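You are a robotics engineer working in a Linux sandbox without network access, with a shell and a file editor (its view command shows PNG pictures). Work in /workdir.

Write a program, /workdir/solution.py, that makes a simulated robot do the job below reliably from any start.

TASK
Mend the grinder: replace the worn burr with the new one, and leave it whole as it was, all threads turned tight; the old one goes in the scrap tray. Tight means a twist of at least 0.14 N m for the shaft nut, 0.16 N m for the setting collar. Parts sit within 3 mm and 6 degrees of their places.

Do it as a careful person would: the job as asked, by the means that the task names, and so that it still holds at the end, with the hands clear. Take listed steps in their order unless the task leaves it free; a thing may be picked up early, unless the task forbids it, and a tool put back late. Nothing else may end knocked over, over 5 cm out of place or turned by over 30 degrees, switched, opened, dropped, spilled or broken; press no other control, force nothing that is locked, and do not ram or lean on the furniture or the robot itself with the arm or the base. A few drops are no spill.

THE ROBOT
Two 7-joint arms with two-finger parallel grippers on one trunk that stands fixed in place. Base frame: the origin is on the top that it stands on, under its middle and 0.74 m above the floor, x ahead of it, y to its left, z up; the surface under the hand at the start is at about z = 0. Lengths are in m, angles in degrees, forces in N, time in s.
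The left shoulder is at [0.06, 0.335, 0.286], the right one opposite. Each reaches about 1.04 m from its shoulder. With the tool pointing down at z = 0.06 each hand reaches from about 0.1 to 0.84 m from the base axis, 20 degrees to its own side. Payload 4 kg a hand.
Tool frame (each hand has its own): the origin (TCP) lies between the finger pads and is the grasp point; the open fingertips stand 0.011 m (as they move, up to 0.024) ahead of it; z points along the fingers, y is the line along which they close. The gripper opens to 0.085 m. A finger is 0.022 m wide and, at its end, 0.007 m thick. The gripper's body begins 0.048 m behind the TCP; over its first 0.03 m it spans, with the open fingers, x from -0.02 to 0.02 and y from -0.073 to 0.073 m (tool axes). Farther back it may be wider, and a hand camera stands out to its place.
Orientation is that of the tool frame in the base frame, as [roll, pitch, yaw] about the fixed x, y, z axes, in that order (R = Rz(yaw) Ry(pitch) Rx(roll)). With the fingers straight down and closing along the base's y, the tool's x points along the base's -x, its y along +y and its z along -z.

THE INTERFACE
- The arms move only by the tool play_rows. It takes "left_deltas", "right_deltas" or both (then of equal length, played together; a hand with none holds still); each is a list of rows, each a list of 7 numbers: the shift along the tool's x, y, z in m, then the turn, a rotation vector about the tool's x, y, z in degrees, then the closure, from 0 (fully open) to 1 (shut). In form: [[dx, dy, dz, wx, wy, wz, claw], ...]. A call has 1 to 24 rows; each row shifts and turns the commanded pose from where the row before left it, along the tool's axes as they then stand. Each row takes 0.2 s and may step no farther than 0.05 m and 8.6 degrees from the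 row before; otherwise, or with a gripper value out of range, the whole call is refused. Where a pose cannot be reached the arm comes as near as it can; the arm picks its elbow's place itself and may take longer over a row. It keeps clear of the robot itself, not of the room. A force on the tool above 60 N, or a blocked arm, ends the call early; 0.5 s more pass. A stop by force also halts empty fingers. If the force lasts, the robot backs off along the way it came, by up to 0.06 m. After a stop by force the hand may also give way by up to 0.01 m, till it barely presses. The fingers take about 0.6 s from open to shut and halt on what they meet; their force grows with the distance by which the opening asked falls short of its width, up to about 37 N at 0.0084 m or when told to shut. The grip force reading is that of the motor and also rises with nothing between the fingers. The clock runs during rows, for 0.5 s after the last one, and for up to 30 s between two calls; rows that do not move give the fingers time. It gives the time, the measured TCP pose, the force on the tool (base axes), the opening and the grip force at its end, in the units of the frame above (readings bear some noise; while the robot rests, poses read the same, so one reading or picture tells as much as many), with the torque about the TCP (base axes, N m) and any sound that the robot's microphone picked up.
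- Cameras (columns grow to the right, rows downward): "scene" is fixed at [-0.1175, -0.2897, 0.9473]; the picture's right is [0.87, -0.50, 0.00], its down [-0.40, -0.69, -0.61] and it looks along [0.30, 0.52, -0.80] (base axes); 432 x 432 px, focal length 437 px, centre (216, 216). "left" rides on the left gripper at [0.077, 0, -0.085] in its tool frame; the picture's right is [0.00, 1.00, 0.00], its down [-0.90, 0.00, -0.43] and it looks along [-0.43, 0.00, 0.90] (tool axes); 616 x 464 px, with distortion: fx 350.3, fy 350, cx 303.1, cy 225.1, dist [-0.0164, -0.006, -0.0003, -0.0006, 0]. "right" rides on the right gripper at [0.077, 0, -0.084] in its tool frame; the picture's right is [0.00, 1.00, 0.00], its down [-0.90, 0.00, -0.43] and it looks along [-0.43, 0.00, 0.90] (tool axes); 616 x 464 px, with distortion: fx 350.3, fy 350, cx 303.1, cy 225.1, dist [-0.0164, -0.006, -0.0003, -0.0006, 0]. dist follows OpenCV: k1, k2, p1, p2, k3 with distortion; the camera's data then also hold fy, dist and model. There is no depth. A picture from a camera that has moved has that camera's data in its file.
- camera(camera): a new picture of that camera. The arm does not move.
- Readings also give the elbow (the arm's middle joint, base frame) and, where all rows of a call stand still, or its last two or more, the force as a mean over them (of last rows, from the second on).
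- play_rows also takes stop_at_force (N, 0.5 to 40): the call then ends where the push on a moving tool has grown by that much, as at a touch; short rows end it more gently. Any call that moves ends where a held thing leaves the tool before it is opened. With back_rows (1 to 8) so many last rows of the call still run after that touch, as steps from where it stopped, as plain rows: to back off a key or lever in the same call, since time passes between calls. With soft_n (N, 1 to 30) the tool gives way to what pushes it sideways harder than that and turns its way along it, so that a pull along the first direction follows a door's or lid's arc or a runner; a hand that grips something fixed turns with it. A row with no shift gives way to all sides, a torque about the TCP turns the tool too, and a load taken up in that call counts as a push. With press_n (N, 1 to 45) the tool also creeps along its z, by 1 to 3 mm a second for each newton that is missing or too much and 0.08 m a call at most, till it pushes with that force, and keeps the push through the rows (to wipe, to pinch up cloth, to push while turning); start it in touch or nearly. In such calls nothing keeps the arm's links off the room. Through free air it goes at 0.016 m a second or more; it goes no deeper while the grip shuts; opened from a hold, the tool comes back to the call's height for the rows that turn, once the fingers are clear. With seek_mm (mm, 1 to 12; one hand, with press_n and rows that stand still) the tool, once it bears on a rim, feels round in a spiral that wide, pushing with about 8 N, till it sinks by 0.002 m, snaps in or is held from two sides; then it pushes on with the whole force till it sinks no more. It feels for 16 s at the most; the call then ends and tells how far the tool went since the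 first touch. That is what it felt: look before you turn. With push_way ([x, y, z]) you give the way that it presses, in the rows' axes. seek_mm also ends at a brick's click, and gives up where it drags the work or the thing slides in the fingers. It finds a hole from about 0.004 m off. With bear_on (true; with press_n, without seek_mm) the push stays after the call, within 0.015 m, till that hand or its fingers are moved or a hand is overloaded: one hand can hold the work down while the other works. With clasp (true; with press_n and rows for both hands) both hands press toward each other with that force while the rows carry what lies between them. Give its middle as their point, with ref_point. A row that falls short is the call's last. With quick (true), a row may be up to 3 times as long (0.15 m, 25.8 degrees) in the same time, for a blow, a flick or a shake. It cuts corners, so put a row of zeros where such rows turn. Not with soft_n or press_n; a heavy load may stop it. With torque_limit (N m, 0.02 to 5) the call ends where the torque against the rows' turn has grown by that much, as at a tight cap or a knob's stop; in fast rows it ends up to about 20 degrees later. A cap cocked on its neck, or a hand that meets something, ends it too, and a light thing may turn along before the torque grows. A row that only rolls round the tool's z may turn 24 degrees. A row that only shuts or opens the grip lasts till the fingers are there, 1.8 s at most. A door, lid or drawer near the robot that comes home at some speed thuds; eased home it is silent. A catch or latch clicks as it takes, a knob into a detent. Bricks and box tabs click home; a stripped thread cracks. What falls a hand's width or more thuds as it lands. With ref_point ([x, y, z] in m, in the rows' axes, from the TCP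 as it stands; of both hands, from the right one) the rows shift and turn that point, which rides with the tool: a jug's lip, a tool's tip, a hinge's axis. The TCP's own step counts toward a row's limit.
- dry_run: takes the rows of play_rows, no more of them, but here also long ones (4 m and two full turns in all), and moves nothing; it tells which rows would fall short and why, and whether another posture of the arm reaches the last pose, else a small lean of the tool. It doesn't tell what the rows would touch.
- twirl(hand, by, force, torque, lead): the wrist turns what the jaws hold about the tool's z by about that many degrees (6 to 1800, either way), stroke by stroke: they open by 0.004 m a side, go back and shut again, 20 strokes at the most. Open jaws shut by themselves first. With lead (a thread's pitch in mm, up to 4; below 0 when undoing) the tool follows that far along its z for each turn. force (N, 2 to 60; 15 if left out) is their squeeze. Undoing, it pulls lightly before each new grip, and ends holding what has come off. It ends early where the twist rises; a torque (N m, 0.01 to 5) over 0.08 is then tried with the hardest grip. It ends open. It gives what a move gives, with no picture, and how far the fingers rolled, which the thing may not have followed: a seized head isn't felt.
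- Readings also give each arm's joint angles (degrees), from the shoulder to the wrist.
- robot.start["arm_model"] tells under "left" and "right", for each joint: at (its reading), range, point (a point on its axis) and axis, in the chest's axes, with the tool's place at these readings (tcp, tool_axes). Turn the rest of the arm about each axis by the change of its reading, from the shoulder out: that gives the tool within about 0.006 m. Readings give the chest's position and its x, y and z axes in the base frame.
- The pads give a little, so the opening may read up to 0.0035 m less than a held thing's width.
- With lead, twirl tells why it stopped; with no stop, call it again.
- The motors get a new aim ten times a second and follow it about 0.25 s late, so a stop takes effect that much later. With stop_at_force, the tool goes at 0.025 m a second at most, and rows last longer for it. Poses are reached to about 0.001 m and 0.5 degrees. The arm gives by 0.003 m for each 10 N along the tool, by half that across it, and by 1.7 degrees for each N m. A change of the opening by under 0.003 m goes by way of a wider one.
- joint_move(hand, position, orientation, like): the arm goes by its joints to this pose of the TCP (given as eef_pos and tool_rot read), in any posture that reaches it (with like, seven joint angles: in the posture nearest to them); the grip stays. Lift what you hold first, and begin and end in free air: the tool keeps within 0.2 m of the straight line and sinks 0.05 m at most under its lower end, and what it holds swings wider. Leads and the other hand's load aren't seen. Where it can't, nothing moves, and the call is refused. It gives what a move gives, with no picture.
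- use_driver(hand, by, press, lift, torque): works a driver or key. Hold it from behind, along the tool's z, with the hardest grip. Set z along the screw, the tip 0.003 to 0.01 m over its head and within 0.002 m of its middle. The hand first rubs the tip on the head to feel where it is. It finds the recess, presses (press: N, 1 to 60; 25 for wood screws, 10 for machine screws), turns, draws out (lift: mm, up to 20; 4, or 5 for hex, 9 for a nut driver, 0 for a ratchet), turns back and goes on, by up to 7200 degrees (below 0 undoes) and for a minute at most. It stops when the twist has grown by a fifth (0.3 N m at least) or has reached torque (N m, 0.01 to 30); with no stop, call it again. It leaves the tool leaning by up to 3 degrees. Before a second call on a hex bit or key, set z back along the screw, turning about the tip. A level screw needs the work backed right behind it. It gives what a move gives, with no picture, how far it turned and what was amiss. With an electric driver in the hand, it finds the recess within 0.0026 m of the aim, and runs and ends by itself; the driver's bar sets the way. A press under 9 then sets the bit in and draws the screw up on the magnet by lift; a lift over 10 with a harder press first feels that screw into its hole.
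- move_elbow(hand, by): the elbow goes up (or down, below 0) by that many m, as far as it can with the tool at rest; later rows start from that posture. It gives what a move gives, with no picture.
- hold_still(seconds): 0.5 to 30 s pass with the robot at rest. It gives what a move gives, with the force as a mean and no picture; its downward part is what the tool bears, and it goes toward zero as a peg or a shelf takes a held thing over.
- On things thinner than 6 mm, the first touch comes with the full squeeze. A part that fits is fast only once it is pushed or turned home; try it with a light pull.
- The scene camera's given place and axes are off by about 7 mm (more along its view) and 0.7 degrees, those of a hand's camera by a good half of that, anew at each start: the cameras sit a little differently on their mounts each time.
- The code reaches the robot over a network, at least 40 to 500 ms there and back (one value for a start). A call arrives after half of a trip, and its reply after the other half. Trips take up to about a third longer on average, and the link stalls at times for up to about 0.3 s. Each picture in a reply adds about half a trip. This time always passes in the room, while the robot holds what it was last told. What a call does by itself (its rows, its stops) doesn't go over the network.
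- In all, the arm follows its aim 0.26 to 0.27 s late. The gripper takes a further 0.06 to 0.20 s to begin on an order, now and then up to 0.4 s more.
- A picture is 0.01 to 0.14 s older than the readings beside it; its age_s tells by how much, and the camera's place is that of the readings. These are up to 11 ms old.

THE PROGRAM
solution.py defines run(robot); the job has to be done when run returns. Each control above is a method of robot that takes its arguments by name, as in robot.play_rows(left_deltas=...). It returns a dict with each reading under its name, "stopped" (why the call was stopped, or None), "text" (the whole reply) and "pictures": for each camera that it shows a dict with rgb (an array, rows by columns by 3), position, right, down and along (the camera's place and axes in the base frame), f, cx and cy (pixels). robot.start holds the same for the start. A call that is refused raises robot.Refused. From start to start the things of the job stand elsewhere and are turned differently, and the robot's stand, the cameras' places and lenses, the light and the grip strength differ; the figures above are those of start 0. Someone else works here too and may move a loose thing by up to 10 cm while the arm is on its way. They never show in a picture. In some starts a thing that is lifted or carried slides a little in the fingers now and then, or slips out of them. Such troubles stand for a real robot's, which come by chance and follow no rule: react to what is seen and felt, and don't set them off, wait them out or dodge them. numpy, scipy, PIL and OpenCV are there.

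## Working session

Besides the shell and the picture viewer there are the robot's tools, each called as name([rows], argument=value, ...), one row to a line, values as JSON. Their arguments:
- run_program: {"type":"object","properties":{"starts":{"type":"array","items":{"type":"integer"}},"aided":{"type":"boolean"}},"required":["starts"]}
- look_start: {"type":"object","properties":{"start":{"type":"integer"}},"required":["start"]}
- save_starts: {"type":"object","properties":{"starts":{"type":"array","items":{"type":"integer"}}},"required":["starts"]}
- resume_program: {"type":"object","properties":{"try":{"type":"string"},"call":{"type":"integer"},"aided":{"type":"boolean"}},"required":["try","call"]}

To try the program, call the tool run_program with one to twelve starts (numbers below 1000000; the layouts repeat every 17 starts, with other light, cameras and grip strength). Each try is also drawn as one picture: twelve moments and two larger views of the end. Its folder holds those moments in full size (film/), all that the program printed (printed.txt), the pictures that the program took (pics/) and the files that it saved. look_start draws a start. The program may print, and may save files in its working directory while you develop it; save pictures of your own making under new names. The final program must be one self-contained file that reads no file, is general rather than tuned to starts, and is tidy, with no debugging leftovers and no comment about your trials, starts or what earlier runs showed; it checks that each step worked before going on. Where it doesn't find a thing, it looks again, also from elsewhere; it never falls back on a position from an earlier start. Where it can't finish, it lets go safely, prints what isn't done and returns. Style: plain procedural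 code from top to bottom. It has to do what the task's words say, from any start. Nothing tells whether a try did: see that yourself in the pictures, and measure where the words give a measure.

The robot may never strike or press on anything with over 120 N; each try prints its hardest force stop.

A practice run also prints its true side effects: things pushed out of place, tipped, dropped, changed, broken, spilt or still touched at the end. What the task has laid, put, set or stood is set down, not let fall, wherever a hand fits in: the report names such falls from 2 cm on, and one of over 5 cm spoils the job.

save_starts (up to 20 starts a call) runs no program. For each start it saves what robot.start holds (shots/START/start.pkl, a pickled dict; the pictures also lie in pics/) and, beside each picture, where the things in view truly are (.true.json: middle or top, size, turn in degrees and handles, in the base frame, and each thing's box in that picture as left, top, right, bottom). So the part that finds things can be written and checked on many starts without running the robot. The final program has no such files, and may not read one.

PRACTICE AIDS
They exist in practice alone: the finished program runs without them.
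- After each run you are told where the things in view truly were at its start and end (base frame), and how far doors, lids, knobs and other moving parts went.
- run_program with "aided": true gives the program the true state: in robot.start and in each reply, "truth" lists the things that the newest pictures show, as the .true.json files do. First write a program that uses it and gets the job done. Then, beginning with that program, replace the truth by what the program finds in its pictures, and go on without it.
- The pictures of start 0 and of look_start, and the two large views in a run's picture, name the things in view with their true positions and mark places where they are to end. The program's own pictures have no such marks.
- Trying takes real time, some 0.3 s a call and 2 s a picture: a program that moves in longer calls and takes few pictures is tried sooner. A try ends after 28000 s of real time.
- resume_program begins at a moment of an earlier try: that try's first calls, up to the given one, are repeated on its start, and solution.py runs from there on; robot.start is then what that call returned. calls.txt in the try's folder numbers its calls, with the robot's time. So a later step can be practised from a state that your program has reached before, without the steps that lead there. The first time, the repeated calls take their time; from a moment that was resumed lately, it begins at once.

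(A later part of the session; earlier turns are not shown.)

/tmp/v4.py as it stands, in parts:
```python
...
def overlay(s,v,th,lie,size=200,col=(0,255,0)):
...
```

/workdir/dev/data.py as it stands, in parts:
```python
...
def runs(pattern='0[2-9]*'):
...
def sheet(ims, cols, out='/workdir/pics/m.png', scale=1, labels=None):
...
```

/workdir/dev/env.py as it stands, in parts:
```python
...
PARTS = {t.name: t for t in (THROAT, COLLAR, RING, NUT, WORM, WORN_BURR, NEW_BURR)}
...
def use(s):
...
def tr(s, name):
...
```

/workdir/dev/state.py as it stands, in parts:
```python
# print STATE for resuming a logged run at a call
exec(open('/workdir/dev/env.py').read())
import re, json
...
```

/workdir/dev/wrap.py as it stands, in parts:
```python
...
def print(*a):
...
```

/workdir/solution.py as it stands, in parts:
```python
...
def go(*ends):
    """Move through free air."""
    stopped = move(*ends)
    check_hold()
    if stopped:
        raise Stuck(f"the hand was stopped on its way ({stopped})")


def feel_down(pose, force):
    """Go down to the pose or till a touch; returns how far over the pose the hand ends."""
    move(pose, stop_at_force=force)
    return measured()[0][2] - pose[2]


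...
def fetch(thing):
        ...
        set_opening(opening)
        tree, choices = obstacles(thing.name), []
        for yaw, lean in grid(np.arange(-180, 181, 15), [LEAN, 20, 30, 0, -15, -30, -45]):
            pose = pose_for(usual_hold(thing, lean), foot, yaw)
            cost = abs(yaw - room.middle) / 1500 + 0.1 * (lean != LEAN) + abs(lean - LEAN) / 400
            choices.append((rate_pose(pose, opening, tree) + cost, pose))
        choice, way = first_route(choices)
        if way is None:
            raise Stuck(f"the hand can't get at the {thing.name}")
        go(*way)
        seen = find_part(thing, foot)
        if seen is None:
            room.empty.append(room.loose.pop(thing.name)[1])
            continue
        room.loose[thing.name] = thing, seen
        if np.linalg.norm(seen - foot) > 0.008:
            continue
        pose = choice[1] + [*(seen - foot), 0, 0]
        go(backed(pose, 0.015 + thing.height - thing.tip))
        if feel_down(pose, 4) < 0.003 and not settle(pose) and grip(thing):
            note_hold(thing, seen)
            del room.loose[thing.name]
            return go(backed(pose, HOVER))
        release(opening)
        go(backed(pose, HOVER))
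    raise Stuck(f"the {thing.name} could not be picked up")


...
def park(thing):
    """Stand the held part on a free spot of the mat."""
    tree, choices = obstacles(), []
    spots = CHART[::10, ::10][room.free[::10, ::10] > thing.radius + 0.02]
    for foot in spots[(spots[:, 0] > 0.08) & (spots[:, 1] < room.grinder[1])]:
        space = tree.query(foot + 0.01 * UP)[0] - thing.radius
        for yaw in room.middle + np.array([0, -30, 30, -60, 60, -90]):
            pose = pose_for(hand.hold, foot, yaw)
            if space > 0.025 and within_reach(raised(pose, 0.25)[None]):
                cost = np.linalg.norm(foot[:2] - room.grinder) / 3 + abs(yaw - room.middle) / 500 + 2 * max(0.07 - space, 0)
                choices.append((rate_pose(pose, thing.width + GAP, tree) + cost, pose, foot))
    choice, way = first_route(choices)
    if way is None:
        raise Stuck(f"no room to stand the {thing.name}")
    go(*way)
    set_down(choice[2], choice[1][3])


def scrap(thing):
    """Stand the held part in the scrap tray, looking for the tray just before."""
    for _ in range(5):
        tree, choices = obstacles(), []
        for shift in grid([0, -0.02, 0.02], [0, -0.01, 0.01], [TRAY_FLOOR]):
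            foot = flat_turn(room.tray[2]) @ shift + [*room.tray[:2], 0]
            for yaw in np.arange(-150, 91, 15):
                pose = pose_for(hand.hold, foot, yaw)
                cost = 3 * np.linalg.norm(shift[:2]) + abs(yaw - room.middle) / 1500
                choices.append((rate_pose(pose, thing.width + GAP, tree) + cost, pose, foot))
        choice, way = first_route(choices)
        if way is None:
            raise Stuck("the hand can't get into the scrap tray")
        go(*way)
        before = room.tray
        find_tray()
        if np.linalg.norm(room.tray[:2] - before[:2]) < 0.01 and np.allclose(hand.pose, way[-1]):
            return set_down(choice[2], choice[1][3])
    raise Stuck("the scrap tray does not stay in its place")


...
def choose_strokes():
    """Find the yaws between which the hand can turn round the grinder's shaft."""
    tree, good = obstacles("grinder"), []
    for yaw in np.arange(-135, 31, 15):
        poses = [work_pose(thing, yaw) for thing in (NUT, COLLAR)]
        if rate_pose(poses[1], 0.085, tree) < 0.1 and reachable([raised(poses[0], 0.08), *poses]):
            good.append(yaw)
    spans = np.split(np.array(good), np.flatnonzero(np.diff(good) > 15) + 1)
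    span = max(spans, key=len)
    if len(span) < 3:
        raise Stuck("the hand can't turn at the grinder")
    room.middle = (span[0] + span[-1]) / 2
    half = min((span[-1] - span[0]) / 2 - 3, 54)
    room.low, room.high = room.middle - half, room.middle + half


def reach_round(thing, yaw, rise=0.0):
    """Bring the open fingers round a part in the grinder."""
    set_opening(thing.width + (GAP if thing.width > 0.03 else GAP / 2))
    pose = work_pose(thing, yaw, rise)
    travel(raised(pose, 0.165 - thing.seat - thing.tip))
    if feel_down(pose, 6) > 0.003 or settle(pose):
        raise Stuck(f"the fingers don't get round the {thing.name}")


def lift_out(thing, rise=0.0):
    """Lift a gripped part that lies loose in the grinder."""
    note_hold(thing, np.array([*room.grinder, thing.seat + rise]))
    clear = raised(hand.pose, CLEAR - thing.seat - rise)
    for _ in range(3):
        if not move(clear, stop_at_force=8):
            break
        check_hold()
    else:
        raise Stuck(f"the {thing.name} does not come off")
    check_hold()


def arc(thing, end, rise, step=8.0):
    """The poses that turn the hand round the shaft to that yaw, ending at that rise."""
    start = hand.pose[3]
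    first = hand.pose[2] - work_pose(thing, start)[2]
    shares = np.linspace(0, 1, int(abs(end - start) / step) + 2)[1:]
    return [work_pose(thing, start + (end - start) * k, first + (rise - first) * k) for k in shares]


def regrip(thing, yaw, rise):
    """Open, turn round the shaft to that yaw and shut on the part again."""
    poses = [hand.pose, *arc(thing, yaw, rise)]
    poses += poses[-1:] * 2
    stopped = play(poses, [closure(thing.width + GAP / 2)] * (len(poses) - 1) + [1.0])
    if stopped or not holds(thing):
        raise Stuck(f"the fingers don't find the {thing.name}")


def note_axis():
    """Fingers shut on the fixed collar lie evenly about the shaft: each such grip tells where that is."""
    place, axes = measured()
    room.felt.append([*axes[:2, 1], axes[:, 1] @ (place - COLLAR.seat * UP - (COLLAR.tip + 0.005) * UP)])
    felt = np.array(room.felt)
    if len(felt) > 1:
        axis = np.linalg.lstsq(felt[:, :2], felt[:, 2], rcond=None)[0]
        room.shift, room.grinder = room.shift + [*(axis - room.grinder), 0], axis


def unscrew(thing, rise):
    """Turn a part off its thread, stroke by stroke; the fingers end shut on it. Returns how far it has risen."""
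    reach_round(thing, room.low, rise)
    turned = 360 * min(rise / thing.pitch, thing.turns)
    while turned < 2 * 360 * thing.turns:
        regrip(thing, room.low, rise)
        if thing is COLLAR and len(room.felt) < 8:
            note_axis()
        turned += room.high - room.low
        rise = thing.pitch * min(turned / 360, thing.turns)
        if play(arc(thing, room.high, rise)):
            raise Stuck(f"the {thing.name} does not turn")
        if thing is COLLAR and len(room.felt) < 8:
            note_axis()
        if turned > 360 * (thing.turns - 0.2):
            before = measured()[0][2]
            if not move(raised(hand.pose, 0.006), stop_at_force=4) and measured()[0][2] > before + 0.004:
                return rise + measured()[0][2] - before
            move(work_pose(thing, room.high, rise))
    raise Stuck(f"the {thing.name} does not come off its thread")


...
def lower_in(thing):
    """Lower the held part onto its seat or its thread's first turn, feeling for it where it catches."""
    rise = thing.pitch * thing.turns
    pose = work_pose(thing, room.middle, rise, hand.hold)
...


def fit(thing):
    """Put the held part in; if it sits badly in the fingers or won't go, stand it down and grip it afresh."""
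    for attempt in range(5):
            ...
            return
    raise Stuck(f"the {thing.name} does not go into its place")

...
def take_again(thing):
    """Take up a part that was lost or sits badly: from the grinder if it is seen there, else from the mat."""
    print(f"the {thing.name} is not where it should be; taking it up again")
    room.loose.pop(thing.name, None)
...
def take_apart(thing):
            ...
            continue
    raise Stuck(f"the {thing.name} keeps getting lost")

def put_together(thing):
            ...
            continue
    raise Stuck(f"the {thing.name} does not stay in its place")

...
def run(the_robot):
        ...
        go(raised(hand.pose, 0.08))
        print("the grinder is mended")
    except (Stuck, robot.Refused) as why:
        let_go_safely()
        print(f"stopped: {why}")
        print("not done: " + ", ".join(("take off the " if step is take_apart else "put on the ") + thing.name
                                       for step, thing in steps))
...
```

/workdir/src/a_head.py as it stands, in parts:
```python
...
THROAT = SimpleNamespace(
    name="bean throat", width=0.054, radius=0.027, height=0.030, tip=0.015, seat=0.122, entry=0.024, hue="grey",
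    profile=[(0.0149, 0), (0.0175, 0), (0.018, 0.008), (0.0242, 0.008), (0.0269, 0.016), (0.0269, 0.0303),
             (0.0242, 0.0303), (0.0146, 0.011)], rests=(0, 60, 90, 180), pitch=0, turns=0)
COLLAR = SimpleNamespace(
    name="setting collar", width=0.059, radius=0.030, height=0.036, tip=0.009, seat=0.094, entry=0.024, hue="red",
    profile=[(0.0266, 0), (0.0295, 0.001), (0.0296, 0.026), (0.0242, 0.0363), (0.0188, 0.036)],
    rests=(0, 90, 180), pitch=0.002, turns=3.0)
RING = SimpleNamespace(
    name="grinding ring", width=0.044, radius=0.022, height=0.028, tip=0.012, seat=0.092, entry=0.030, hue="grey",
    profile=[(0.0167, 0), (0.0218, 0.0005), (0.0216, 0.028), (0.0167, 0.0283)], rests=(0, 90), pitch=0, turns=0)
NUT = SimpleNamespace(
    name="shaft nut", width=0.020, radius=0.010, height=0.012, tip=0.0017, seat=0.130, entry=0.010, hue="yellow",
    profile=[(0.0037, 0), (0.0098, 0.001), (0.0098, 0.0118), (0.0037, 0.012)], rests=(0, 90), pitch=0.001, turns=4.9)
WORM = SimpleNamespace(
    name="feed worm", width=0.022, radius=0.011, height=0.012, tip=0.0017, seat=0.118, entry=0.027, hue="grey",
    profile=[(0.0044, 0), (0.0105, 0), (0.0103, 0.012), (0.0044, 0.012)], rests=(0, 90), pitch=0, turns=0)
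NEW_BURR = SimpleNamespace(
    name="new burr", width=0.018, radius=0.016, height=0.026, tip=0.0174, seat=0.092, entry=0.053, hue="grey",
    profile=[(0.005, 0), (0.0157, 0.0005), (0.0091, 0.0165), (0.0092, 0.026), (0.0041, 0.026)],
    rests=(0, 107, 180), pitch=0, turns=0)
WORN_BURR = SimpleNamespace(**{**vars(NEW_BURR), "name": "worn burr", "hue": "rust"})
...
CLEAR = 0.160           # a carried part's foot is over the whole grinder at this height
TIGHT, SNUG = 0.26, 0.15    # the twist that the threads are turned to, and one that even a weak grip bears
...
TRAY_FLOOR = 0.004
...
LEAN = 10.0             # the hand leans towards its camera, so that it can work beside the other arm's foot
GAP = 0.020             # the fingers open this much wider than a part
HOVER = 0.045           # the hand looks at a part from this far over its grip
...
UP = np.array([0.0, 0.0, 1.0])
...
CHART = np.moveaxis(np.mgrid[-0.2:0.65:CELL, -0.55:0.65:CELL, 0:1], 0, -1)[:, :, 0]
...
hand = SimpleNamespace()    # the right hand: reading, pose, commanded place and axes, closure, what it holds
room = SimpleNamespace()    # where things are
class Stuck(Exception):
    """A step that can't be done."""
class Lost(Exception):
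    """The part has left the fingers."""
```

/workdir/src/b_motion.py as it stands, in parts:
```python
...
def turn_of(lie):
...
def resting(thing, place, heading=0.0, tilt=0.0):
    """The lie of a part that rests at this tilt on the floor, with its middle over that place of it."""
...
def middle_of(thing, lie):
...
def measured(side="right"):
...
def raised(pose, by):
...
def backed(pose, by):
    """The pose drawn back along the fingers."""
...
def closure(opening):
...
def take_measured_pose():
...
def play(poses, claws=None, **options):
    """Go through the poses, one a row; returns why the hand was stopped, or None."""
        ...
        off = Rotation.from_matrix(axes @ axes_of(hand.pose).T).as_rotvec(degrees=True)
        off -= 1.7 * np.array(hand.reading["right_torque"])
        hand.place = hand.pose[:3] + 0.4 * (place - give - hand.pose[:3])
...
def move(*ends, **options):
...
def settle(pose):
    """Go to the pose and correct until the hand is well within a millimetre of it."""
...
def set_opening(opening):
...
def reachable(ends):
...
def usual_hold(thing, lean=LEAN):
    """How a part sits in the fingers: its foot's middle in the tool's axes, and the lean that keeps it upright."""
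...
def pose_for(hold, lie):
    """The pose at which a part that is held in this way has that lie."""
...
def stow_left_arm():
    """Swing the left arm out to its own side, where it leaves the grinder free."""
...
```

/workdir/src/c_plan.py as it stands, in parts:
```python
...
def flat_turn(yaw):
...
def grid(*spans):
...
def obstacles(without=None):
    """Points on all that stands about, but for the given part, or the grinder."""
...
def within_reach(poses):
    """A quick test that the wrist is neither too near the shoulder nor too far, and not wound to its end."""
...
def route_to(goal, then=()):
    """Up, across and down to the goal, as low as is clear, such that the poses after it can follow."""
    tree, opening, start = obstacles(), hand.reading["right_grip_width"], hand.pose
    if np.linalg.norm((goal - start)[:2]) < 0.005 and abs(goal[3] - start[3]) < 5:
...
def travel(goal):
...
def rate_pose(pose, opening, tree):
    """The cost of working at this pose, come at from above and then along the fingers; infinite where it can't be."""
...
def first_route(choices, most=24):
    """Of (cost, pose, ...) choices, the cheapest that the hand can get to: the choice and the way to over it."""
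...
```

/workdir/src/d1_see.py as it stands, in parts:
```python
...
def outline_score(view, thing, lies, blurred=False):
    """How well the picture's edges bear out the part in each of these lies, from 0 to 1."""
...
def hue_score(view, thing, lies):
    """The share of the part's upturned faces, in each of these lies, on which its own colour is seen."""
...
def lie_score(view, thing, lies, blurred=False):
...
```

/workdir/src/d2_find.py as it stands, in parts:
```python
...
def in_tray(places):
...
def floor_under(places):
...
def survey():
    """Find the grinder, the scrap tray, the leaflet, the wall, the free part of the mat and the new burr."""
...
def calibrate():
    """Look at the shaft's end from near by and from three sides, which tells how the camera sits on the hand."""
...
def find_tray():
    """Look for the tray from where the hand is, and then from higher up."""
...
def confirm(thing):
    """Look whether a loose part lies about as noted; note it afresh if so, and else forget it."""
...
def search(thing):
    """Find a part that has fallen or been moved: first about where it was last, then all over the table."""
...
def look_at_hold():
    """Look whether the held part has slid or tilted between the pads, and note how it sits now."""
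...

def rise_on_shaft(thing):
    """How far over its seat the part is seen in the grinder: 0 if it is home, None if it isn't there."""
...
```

```bash
cd /workdir && cat > src/e_job.py <<'EOF'


# ---------------------------------------------------------------- gripping and carrying

def holds(thing):
    return thing.width - 0.003 < hand.reading["right_grip_width"] < 2 * thing.radius + 0.003


def check_hold():
    if hand.part and hand.reading["right_grip_width"] < 0.6 * hand.part.width:
        hand.part, room.last = None, floor_under(hand.pose)
        raise Lost()


def go(*ends):
    """Move through free air."""
    stopped = move(*ends)
    check_hold()
    if stopped:
        raise Stuck(f"the hand was stopped on its way ({stopped})")


def feel_down(pose, force):
    """Go down to the pose or till a touch; returns how far over the pose the hand ends."""
    move(pose, stop_at_force=force)
    check_hold()
    return measured()[0][2] - pose[2]


def grip(thing):
    set_opening(0)
    return holds(thing)


def note_hold(thing, lie):
    """The fingers have the part, which lies so, and have drawn it to their middle."""
    place, axes = measured()
    up = axes.T @ turn_of(lie)[:, 2]
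    hand.part, hand.hold = thing, (axes.T @ (lie[:3] - place) * [1, 0, 1], np.degrees(np.arctan2(-up[0], -up[2])))


def release(opening):
    hand.part = None
    set_opening(opening)


def grips(thing, lie):
    """The poses at which the fingers can shut on a loose part, each after its cost."""
    opening, tree, floor = 2 * thing.radius + GAP, obstacles(thing.name), floor_under(middle_of(thing, lie))[2]
    if lie[4] in (0, 180):
        lies = [[*lie[:3], yaw, lie[4]] for yaw in range(-180, 181, 15)]
    else:
        ends = [lie] + [resting(thing, floor_under(middle_of(thing, lie)), lie[3] + 180, 90)] * (thing in (NUT, WORM))
        lies = [[*end[:3], end[3] % 360 + 180 * half, end[4] * (-1) ** half] for end in ends for half in range(-3, 2)]
    for lie in np.array(lies):
        for lean in (LEAN, 20, 30, 0, -15, -30, -45, -55, -65):
            hold = usual_hold(thing, (lean - lie[4] + 180) % 360 - 180)
            pose = np.array([*pose_for(hold, lie)[:4], lean])
            pose[2] = max(pose[2], floor + 0.0016 + dip(thing, lean))
            cost = abs(hold[1] - np.clip(hold[1], *LEANS)) / 200 + abs(lean - LEAN) / 1000 + 0.1 * (hold[1] != LEAN)
            yield rate_pose(pose, opening, tree) + cost + abs(lie[3] - room.middle) / 1500, pose


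def pick_up(thing):
    """Go to a loose part, look at it and grip it; returns whether the hand has it."""
    lie, opening = room.loose[thing.name][1], 2 * thing.radius + GAP
    set_opening(opening)
    choice, way = first_route(grips(thing, lie))
    if way is None:
        raise Stuck(f"the hand can't get at the {thing.name}")
    go(*way)
    if not confirm(thing):
        return False
    seen = room.loose[thing.name][1]
    if np.linalg.norm(seen[:2] - lie[:2]) > 0.008:
        return False
    pose = choice[1] + [*(seen - lie)[:2], 0, 0, 0]
    if feel_down(pose, 4) < 0.003 and not settle(pose) and grip(thing):
        note_hold(thing, seen)
    else:
        release(opening)
    del room.loose[thing.name]
    go(backed(pose, HOVER))
    return hand.part is not None


def fetch(thing):
    """Take up a loose part by its sides; one that has fallen over is first stood up again."""
    for _ in range(12):
        if thing.name not in room.loose:
            search(thing)
        upright = room.loose[thing.name][1][4] == 0
        if pick_up(thing):
            if upright:
                return
            park(thing)
            room.loose.pop(thing.name, None)
    raise Stuck(f"the {thing.name} could not be picked up")


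def set_down(place, pose, allowance):
    """Lower the held part, at about that pose, till it rests on the floor there; let go and look where it is.

    Returns False, still holding it, if it meets something higher up than the allowance."""
    thing = hand.part
    look_at_hold()
    lie = resting(thing, place, pose[3], pose[4] - hand.hold[1])
    pose = pose_for(hand.hold, lie)
    go(raised(pose, 0.04))
    if feel_down(raised(pose, -0.008), 3) > 0.008 + allowance:
        go(raised(hand.pose, HOVER))
        return False
    release(2 * thing.radius + GAP)
    go(backed(hand.pose, HOVER))
    room.loose[thing.name] = thing, resting(thing, place)
    confirm(thing)
    return True


def standing_pose(place, yaw):
    """The pose that has the held part at that place, as nearly upright as the hand can lean."""
    return pose_for(hand.hold, resting(hand.part, place, yaw, np.clip(hand.hold[1], *LEANS) - hand.hold[1]))


def park(thing):
    """Stand the held part on a free spot of the mat."""
    tree, choices = obstacles(), []
    places = CHART[::10, ::10][room.free[::10, ::10] > thing.radius + 0.02]
    for place in places[(places[:, 0] > 0.08) & (places[:, 1] < room.grinder[1])]:
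        space = tree.query(place + 0.01 * UP)[0] - thing.radius
        cost = np.linalg.norm(place[:2] - room.grinder) / 3 + 2 * max(0.07 - space, 0)
        for turn in (0, -30, 30, -60, 60, -90, 90, -120):
            pose = standing_pose(place, room.middle + turn)
            if space > 0.025 and within_reach(raised(pose, 0.25)[None]):
                choices.append((rate_pose(pose, 2 * thing.radius + GAP, tree) + cost + abs(turn) / 500, pose, place))
    for allowance in (0.009, 0.009, HOVER):
        choice, way = first_route(choices)
        if way is None:
            break
        go(*way)
        if set_down(choice[2], choice[1], allowance):
            return
        choices = [other for other in choices if np.linalg.norm(other[2] - choice[2]) > 0.09]
    raise Stuck(f"no room to stand the {thing.name}")


def scrap(thing):
    """Stand the held part in the scrap tray, looking for the tray just before."""
    for attempt in range(6):
        tree, choices = obstacles(), []
        for shift in grid([0, -0.02, 0.02], [0, -0.01, 0.01], [TRAY_FLOOR]):
            place = flat_turn(room.tray[2]) @ shift + [*room.tray[:2], 0]
            for yaw in np.arange(-150, 91, 15):
                pose = standing_pose(place, yaw)
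                cost = 3 * np.linalg.norm(shift[:2]) + abs(yaw - room.middle) / 1500
                choices.append((rate_pose(pose, 2 * thing.radius + GAP, tree) + cost, pose, place))
        choice, way = first_route(choices)
        if way is None:
            raise Stuck("the hand can't get into the scrap tray")
        go(*way)
        before = room.tray
        find_tray()
        if np.linalg.norm(room.tray[:2] - before[:2]) < 0.01 and np.allclose(hand.pose, way[-1]):
            if set_down(choice[2], choice[1], 0.009 + 0.002 * attempt):
                return
    raise Stuck(f"the {thing.name} could not be stood in the scrap tray")


# ---------------------------------------------------------------- working at the grinder

def on_shaft(thing, yaw, rise):
    return np.array([*room.grinder, thing.seat + rise, yaw, 0])


def work_pose(thing, yaw, rise=0.0, hold=None):
    return pose_for(hold or usual_hold(thing), on_shaft(thing, yaw, rise))


def work_opening(thing):
    return thing.width + (GAP if thing.width > 0.03 else GAP / 2)


def choose_strokes():
    """Find the yaws between which the hand can turn round the grinder's shaft."""
    tree, good = obstacles("grinder"), []
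    for yaw in np.arange(-135, 31, 15):
        poses = [work_pose(thing, yaw) for thing in (NUT, COLLAR)]
        if rate_pose(poses[1], 0.085, tree) < 0.1 and reachable([raised(poses[0], 0.08), *poses]):
            good.append(yaw)
    spans = np.split(np.array(good), np.flatnonzero(np.diff(good) > 15) + 1)
    span = max(spans, key=len)
    if len(span) < 3:
        raise Stuck("the hand can't turn at the grinder")
    room.middle = (span[0] + span[-1]) / 2
    half = min((span[-1] - span[0]) / 2 - 3, 54)
    room.low, room.high = room.middle - half, room.middle + half


def reach_round(thing, yaw, rise=0.0):
    """Bring the open fingers round a part in the grinder."""
    set_opening(work_opening(thing))
    pose = work_pose(thing, yaw, rise)
    travel(raised(pose, 0.163 - thing.seat - thing.tip))
    if feel_down(pose, 6) > 0.003 or settle(pose):
        raise Stuck(f"the fingers don't get round the {thing.name}")


def lift_out(thing, rise=0.0):
    """Lift a gripped part that lies loose in the grinder."""
    note_hold(thing, on_shaft(thing, 0, rise))
    clear = raised(hand.pose, CLEAR - thing.seat - rise)
    for _ in range(3):
        stopped = move(clear, stop_at_force=8)
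        check_hold()
        if not stopped:
            return
    raise Stuck(f"the {thing.name} does not come off")


def arc(thing, end, rise, step=8.0):
    """The poses that turn the hand round the shaft to that yaw, ending at that rise."""
    start = hand.pose[3]
    first = hand.pose[2] - work_pose(thing, start)[2]
    shares = np.linspace(0, 1, int(abs(end - start) / step) + 2)[1:]
    return [work_pose(thing, start + (end - start) * k, first + (rise - first) * k) for k in shares]


def regrip(thing, yaw, rise):
    """Open, turn round the shaft to that yaw and shut on the part again."""
    poses = [hand.pose, *arc(thing, yaw, rise)]
    poses += poses[-1:] * 2
    stopped = play(poses, [closure(thing.width + GAP / 2)] * (len(poses) - 1) + [1.0])
    if stopped or not holds(thing):
        raise Stuck(f"the fingers don't find the {thing.name}")


def note_axis():
    """Fingers shut on the fixed collar lie evenly about the shaft: each such grip tells where that is."""
    place, axes = measured()
    room.felt.append([*axes[:2, 1], axes[:2, 1] @ place[:2]])
    felt = np.array(room.felt)
    if len(felt) > 1:
        axis = np.linalg.lstsq(felt[:, :2], felt[:, 2], rcond=None)[0]
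        room.shift, room.grinder = room.shift + [*(axis - room.grinder), 0], axis


def unscrew(thing, rise):
    """Turn a part off its thread, stroke by stroke; the fingers end shut on it. Returns how far it has risen."""
    reach_round(thing, room.low, rise)
    turned = 360 * min(rise / thing.pitch, thing.turns)
    while turned < 2 * 360 * thing.turns:
        regrip(thing, room.low, rise)
        if thing is COLLAR and len(room.felt) < 8:
            note_axis()
        turned += room.high - room.low
        rise = thing.pitch * min(turned / 360, thing.turns)
        if play(arc(thing, room.high, rise)):
            raise Stuck(f"the {thing.name} does not turn")
        if thing is COLLAR and len(room.felt) < 8:
            note_axis()
        if turned > 360 * (thing.turns - 0.2):
            before = measured()[0][2]
            if not move(raised(hand.pose, 0.006), stop_at_force=4) and measured()[0][2] > before + 0.004:
                return rise + measured()[0][2] - before
            move(work_pose(thing, room.high, rise))
    raise Stuck(f"the {thing.name} does not come off its thread")


def take_off(thing, rise=0.0):
    if thing.pitch:
        rise = unscrew(thing, rise)
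    else:
        reach_round(thing, room.middle, rise)
        if not grip(thing):
            raise Stuck(f"the fingers don't find the {thing.name}")
    lift_out(thing, rise)


def lower_in(thing):
    """Lower the held part onto its seat or its thread's first turn, feeling for it where it catches."""
    rise = thing.pitch * thing.turns
    pose = work_pose(thing, room.middle, rise, hand.hold)
    settle(raised(pose, thing.entry))
    check_hold()
    for _ in range(4):
        if feel_down(raised(hand.pose, pose[2] - 0.004 - hand.pose[2]), 4) < 0.006:
            release(work_opening(thing))
            return True
        play([hand.pose] * 4, press_n=6, seek_mm=4, push_way=(-hand.axes[2]).tolist())
    go(raised(hand.pose, pose[2] + CLEAR - thing.seat - rise - hand.pose[2]))
    return False


def put_by(thing):
    """Stand the held part on the mat, or the worn burr in the scrap tray, and see where it has come to rest."""
    (scrap if thing is WORN_BURR else park)(thing)
    if thing.name not in room.loose:
        search(thing)


def fit(thing):
    """Put the held part in; if it sits badly in the fingers or won't go, stand it down and grip it afresh."""
    for _ in range(5):
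        if abs(hand.hold[1] - LEAN) < 6:
            travel(work_pose(thing, room.middle, CLEAR + 0.02 - thing.seat, hand.hold))
            look_at_hold()
            if abs(hand.hold[1] - LEAN) < 6 and lower_in(thing):
                return
        put_by(thing)
        fetch(thing)
    raise Stuck(f"the {thing.name} does not go into its place")


def screw_on(thing):
    """Turn a part down its thread till it is tight; returns whether it went all the way.

    Near the thread's end the strokes stop at the tight and at the snug twist in turn: fingers that slip short of
    the first still meet the second, and add a little with every stroke."""
    move(work_pose(thing, room.middle, thing.pitch * thing.turns))
    turned, twist, stops = 0.0, TIGHT, []
    while stops.count(TIGHT) < 3 and stops.count(SNUG) < 7 and turned < 360 * (thing.turns + 4):
        rise = thing.pitch * max(thing.turns - turned / 360, 0)
        near = len(stops) > 0 or turned + room.high - room.low > 360 * (thing.turns - 0.3)
        twist = SNUG if stops and twist == TIGHT else TIGHT
        if not stops and turned > 360 * (thing.turns + 0.5):
            twist = SNUG
        sweep = min(room.high - room.low, 69 if near else 180)
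        regrip(thing, room.low + sweep, rise)
        limit = float(np.clip(twist - hand.reading["right_torque"][2], 0.1, 0.35))
        sink = thing.pitch * sweep / 360 + (0.001 if turned < 360 else 0)
        if play(arc(thing, room.low, max(rise - sink, 0), 3.0 if near else 8.0), torque_limit=limit):
            stops.append(twist)
        turned += room.low + sweep - hand.pose[3]
    set_opening(thing.width + GAP / 2)
    return 360 * (thing.turns - 1) < turned < 360 * (thing.turns + 4)


def take_again(thing):
    """Take up a part that was lost or sits badly: from the grinder if it is seen there, else from the floor."""
    print(f"the {thing.name} is not where it should be; taking it up again")
    room.loose.pop(thing.name, None)
    set_opening(work_opening(thing))
    rise = rise_on_shaft(thing)
    if rise is None:
        fetch(thing)
    else:
        take_off(thing, rise)


def take_apart(thing):
    for take in [take_off] + [take_again] * 5:
        try:
            take(thing)
            put_by(thing)
            if thing is not WORN_BURR or in_tray(middle_of(*room.loose[thing.name])):
                return
        except Lost:
            continue
    raise Stuck(f"the {thing.name} keeps getting lost")


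def put_together(thing):
    for take in [fetch] + [take_again] * 5:
        try:
            take(thing)
            fit(thing)
            room.last = floor_under(hand.pose)
            if (not thing.pitch or screw_on(thing)) and rise_on_shaft(thing) == 0:
                return
        except Lost:
            continue
    raise Stuck(f"the {thing.name} does not stay in its place")


def let_go_safely():
    """Stand what the hand holds on the mat, or else lower it where it is; open the hand and draw back."""
    try:
        if hand.part:
            park(hand.part)
    except (Stuck, Lost, robot.Refused):
        if hand.part:
            move(raised(hand.pose, 0.005 - hand.pose[2]), stop_at_force=3)
    release(min(hand.reading["right_grip_width"] + GAP / 2, 0.085))
    move(raised(hand.pose, max(0.25 - hand.pose[2], 0)))


def run(the_robot):
    global robot
    robot = the_robot
    hand.reading, hand.part, hand.claw, hand.pose = robot.start, None, 0.0, np.array([0, 0, 0, 180.0, 0])
    take_measured_pose()
    room.grinder, room.leaflet, room.tray, room.wall = None, None, None, np.inf
    room.loose, room.empty, room.felt, room.mount, room.shift = {}, [], [], np.zeros(6), np.zeros(3)
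    steps = [(take_apart, thing) for thing in (THROAT, COLLAR, RING, NUT, WORM, WORN_BURR)]
    steps += [(put_together, thing) for thing in (NEW_BURR, WORM, NUT, RING, COLLAR, THROAT)]
    try:
        stow_left_arm()
        survey()
        calibrate()
        while steps:
            steps[0][0](steps[0][1])
            steps.pop(0)
        go(raised(hand.pose, 0.08))
        print("the grinder is mended")
    except (Stuck, robot.Refused) as why:
        let_go_safely()
        print(f"stopped: {why}")
        print("not done: " + ", ".join(("take off the " if step is take_apart else "put on the ") + thing.name
                                       for step, thing in steps))
EOF
python3 - <<'EOF'
p='/workdir/src/a_head.py'; s=open(p).read()
s=s.replace('''GAP = 0.020 ''','''LEANS = (-60.0, 30.0)   # how far it can lean when it stands a part on the mat
GAP = 0.020 ''')
open(p,'w').write(s)
EOF
cat > /tmp/w2.py <<'EOF'
exec(open('/workdir/dev/env.py').read())
import collections
H=collections.defaultdict(list)
shifts = grid([-0.0005, 0, 0.0005], [-0.0005, 0, 0.0005], np.arange(-0.002, 0.025, 0.0005), [0], [0])
order=[NEW_BURR,WORM,NUT,RING,COLLAR,THROAT]
for n,S in list(runs('030*'))+list(runs('031*')):
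    for s in S:
        if 'rise_on_shaft' not in s['tag'] or 'mount' not in s: continue
        th=PARTS[s['watch']]; v=use(s); t=tr(s,th.name)
        there=t is not None and np.linalg.norm(np.array(t['centre'][:2])-room.grinder)<0.005
        def ev(th):
            lies=shifts+[*room.grinder,th.seat,0,0]; sc=outline_score(v,th,lies); k=sc.argmax()
            return sc[k],hue_score(v,th,lies)[k],shifts[k,2]*1e3,sc[shifts[:,2]<0.0022].max()/sc[k]
        H[th.name,'there' if there else 'absent'].append(ev(th))
        if not there: print(n,th.name,np.round(ev(th),2))
        if there and th in order[:-1]:
            nx=order[order.index(th)+1]; H[nx.name,'next'].append(ev(nx))
for k in sorted(H):
    a=np.array(H[k]); print(k,len(a),'min',a.min(0).round(2),'med',np.median(a,0).round(2),'max',a.max(0).round(2))
EOF
python3 /tmp/w2.py
```

```text
031_start110 new burr [ 0.16  0.81 12.    0.36]
031_start110 new burr [0.18 0.83 9.   0.78]
031_start110 new burr [ 0.11  0.84 11.5   0.56]
031_start132 shaft nut [0.09 0.   0.   1.  ]
031_start132 shaft nut [ 0.1  0.  -0.5  1. ]
031_start132 shaft nut [ 0.1  0.  -2.   1. ]
031_start132 new burr [0.28 1.   0.   1.  ]
031_start132 feed worm [0.38 1.   2.5  0.96]
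('bean throat', 'next') 6 min [ 0.12  0.14 -1.5   0.93] med [0.14 0.5  1.5  0.99] max [0.15 0.57 6.   1.  ]
('bean throat', 'there') 6 min [0.49 0.99 0.5  0.99] med [0.53 1.   0.75 1.  ] max [0.58 1.   3.   1.  ]
('feed worm', 'absent') 1 min [0.38 1.   2.5  0.96] med [0.38 1.   2.5  0.96] max [0.38 1.   2.5  0.96]
('feed worm', 'next') 5 min [ 0.17  0.8  -2.    1.  ] med [ 0.24  0.92 -2.    1.  ] max [ 0.25  1.   -0.5   1.  ]
('feed worm', 'there') 5 min [0.36 1.   1.5  0.98] med [0.41 1.   2.5  0.99] max [0.46 1.   2.5  1.  ]
('grinding ring', 'next') 6 min [ 0.17  0.55 -2.    0.84] med [0.21 0.68 4.5  0.93] max [0.23 0.84 5.   1.  ]
('grinding ring', 'there') 7 min [ 0.4   0.78 -0.5   1.  ] med [0.44 0.79 1.   1.  ] max [0.52 0.81 1.5  1.  ]
('new burr', 'absent') 4 min [0.11 0.81 0.   0.36] med [ 0.17  0.84 10.25  0.67] max [ 0.28  1.   12.    1.  ]
('new burr', 'there') 5 min [0.27 0.82 9.5  0.75] med [ 0.3   0.96 10.5   0.8 ] max [ 0.32  1.   11.5   0.92]
('setting collar', 'next') 7 min [ 0.15  0.   -2.    1.  ] med [ 0.2  0.  -2.   1. ] max [ 0.26  0.   -2.    1.  ]
('setting collar', 'there') 6 min [ 0.52  0.99 -0.5   1.  ] med [0.56 1.   0.25 1.  ] max [0.58 1.   2.   1.  ]
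('shaft nut', 'absent') 3 min [ 0.09  0.   -2.    1.  ] med [ 0.1  0.  -0.5  1. ] max [0.1 0.  0.  1. ]
('shaft nut', 'next') 5 min [ 0.1  0.  -2.   1. ] med [ 0.13  0.   -0.5   1.  ] max [0.15 0.   0.5  1.  ]
('shaft nut', 'there') 6 min [ 0.5  1.  -2.   1. ] med [ 0.54  1.   -1.75  1.  ] max [0.55 1.   0.5  1.  ]
```

```bash
cd /workdir && cat > /tmp/w3.py <<'EOF'
exec(open('/tmp/v4.py').read().split("if __name__")[0])
ims=[];lab=[]
for n,S in list(runs('031*'))[:4]:
    seen=set()
    for s in S:
        if 'rise_on_shaft' not in s['tag'] or 'mount' not in s: continue
        th=PARTS[s['watch']]; v=use(s)
        if 'take_again' in s['tag'] or th.name in seen: continue
        seen.add(th.name)
        ims.append(overlay(s,v,th,np.array([*room.grinder,th.seat,0,0]),250)); lab.append(n[-3:]+th.name)
sheet(ims,6,labels=lab)
EOF
python3 /tmp/w3.py && echo ok
```

```text
ok
```

View /workdir/pics/m.png

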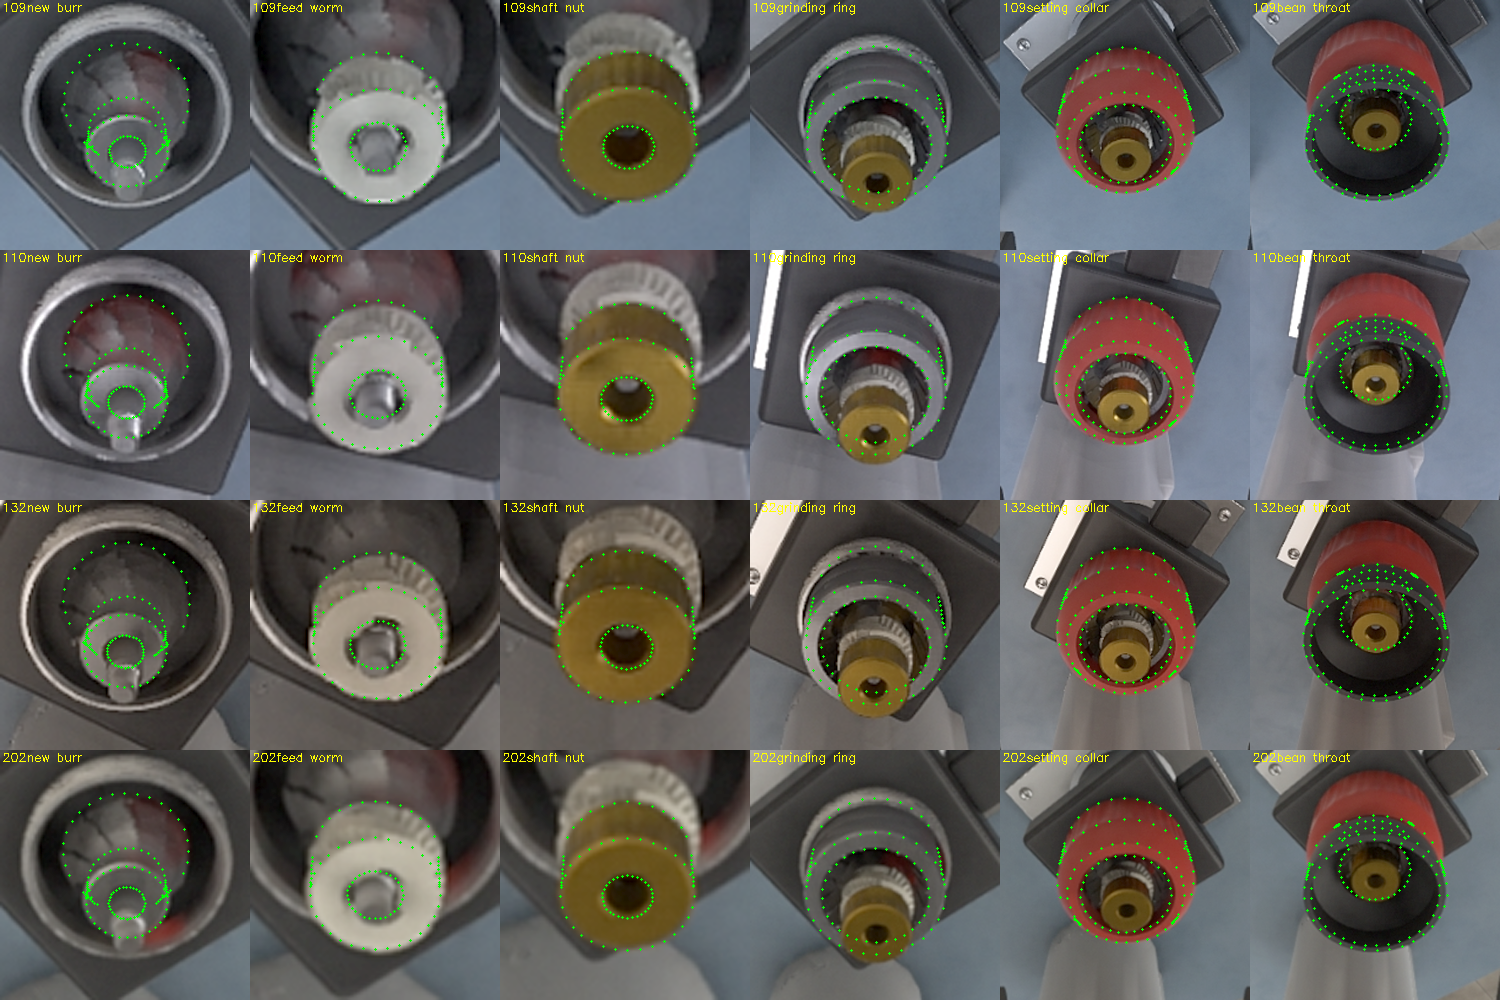

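```bash
cd /workdir && cat > /tmp/w2.py <<'EOF'
exec(open('/workdir/dev/env.py').read())
import collections
H=collections.defaultdict(list)
shifts = grid([-0.0005, 0, 0.0005], [-0.0005, 0, 0.0005], np.arange(-0.002, 0.025, 0.0005), [0], [0])
order=[NEW_BURR,WORM,NUT,RING,COLLAR,THROAT]
for n,S in list(runs('030*'))+list(runs('031*')):
    for s in S:
        if 'rise_on_shaft' not in s['tag'] or 'mount' not in s: continue
        th=PARTS[s['watch']]; v=use(s); t=tr(s,th.name)
        there=not ('take_again' in s['tag'] and th is not RING)
        def ev(th):
            top=SimpleNamespace(hue=th.hue,profile=[(r,z) for r,z in th.profile if z>th.height-0.001])
            lies=shifts+[*room.grinder,th.seat,0,0]; sc=lie_score(v,top,lies); k=sc.argmax()
            return sc[k],hue_score(v,top,lies)[k],shifts[k,2]*1e3,sc[shifts[:,2]<0.0022].max()/sc[k]
        H[th.name,'there' if there else 'absent'].append(ev(th))
        if there and th in order[:-1]:
            nx=order[order.index(th)+1]; H[nx.name,'next'].append(ev(nx))
for k in sorted(H):
    a=np.array(H[k]); print(k,len(a),'min',a.min(0).round(2),'med',np.median(a,0).round(2),'max',a.max(0).round(2))
EOF
python3 /tmp/w2.py
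```

```text
('bean throat', 'next') 6 min [ 0.01  0.12 -2.    1.  ] med [ 0.03  0.44 -1.75  1.  ] max [0.05 0.51 0.5  1.  ]
('bean throat', 'there') 6 min [0.57 0.99 0.5  0.98] med [0.62 1.   0.75 1.  ] max [0.68 1.   2.5  1.  ]
('feed worm', 'next') 6 min [ 0.15  0.8  -2.    1.  ] med [ 0.23  0.96 -1.75  1.  ] max [ 0.26  1.   -0.5   1.  ]
('feed worm', 'there') 6 min [0.33 1.   1.5  0.97] med [0.4  1.   2.5  0.99] max [0.44 1.   2.5  1.  ]
('grinding ring', 'next') 6 min [ 0.12  0.55 -2.    0.95] med [ 0.15  0.69 -2.    1.  ] max [0.16 0.78 3.   1.  ]
('grinding ring', 'there') 7 min [ 0.42  0.78 -1.    1.  ] med [0.44 0.79 0.5  1.  ] max [0.54 0.81 1.5  1.  ]
('new burr', 'absent') 3 min [ 0.25  0.81 11.    0.24] med [ 0.26  0.83 11.5   0.29] max [ 0.28  0.84 12.    0.38]
('new burr', 'there') 6 min [ 0.29  0.82 -0.5   0.66] med [0.31 0.98 9.   0.84] max [ 0.33  1.   11.5   1.  ]
('setting collar', 'next') 7 min [ 0.05  0.   -2.    1.  ] med [ 0.07  0.   -2.    1.  ] max [ 0.08  0.   -2.    1.  ]
('setting collar', 'there') 6 min [ 0.46  0.99 -1.5   1.  ] med [0.53 1.   0.   1.  ] max [0.55 1.   1.   1.  ]
('shaft nut', 'absent') 3 min [ 0.02  0.   -0.5   0.81] med [2.00e-02 0.00e+00 2.15e+01 8.90e-01] max [2.00e-02 0.00e+00 2.35e+01 1.00e+00]
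('shaft nut', 'next') 6 min [ 0.02  0.   -2.    1.  ] med [ 0.02  0.   -1.    1.  ] max [0.03 0.   0.   1.  ]
('shaft nut', 'there') 6 min [ 0.51  1.   -2.    1.  ] med [ 0.55  1.   -1.5   1.  ] max [0.56 1.   0.5  1.  ]
```

```bash
cd /workdir && python3 - <<'EOF'
s=open('/tmp/w2.py').read()
s=s.replace("top=SimpleNamespace(hue=th.hue,profile=[(r,z) for r,z in th.profile if z>th.height-0.001])","r,z=max(rim for rim in th.profile if rim[1]>th.height-0.001); top=SimpleNamespace(profile=[(r+0.0002,z),(r-0.0002,z)])").replace("sc=lie_score(v,top,lies)","sc=outline_score(v,top,lies)").replace("hue_score(v,top,","hue_score(v,th,")
open('/tmp/w2.py','w').write(s)
EOF
python3 /tmp/w2.py
```

```text
('bean throat', 'next') 6 min [ 0.03  0.06 -2.    0.81] med [ 0.06  0.43 -2.    1.  ] max [ 0.07  0.5  10.    1.  ]
('bean throat', 'there') 6 min [0.53 0.99 0.5  0.98] med [0.57 1.   0.75 1.  ] max [0.62 1.   2.5  1.  ]
('feed worm', 'next') 6 min [ 0.12  0.81 -2.    1.  ] med [ 0.14  0.98 -2.    1.  ] max [ 0.22  1.   -2.    1.  ]
('feed worm', 'there') 6 min [0.38 1.   0.   0.99] med [0.45 1.   1.5  1.  ] max [0.5 1.  2.5 1. ]
('grinding ring', 'next') 6 min [ 0.16  0.55 -2.    0.95] med [ 0.19  0.68 -2.    1.  ] max [0.23 0.81 3.   1.  ]
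('grinding ring', 'there') 7 min [ 0.37  0.78 -2.    1.  ] med [0.42 0.78 0.5  1.  ] max [0.53 0.81 1.5  1.  ]
('new burr', 'absent') 3 min [0.08 0.81 8.   0.04] med [ 0.1   0.83 11.5   0.4 ] max [ 0.15  1.   22.    0.44]
('new burr', 'there') 6 min [ 0.34  1.   -1.    1.  ] med [0.36 1.   0.5  1.  ] max [0.38 1.   1.5  1.  ]
('setting collar', 'next') 7 min [ 0.04  0.   -2.    1.  ] med [ 0.14  0.   -2.    1.  ] max [0.21 0.03 9.   1.  ]
('setting collar', 'there') 6 min [ 0.49  1.   -1.    1.  ] med [ 0.53  1.   -0.25  1.  ] max [0.57 1.   1.5  1.  ]
('shaft nut', 'absent') 3 min [ 0.08  0.   -2.    0.55] med [ 0.09  0.   21.5   0.58] max [ 0.1  0.  23.5  1. ]
('shaft nut', 'next') 6 min [ 0.09  0.   -2.    1.  ] med [ 0.12  0.   -2.    1.  ] max [0.19 0.   0.   1.  ]
('shaft nut', 'there') 6 min [ 0.56  1.   -2.    1.  ] med [ 0.59  1.   -1.5   1.  ] max [0.62 1.   0.5  1.  ]
```

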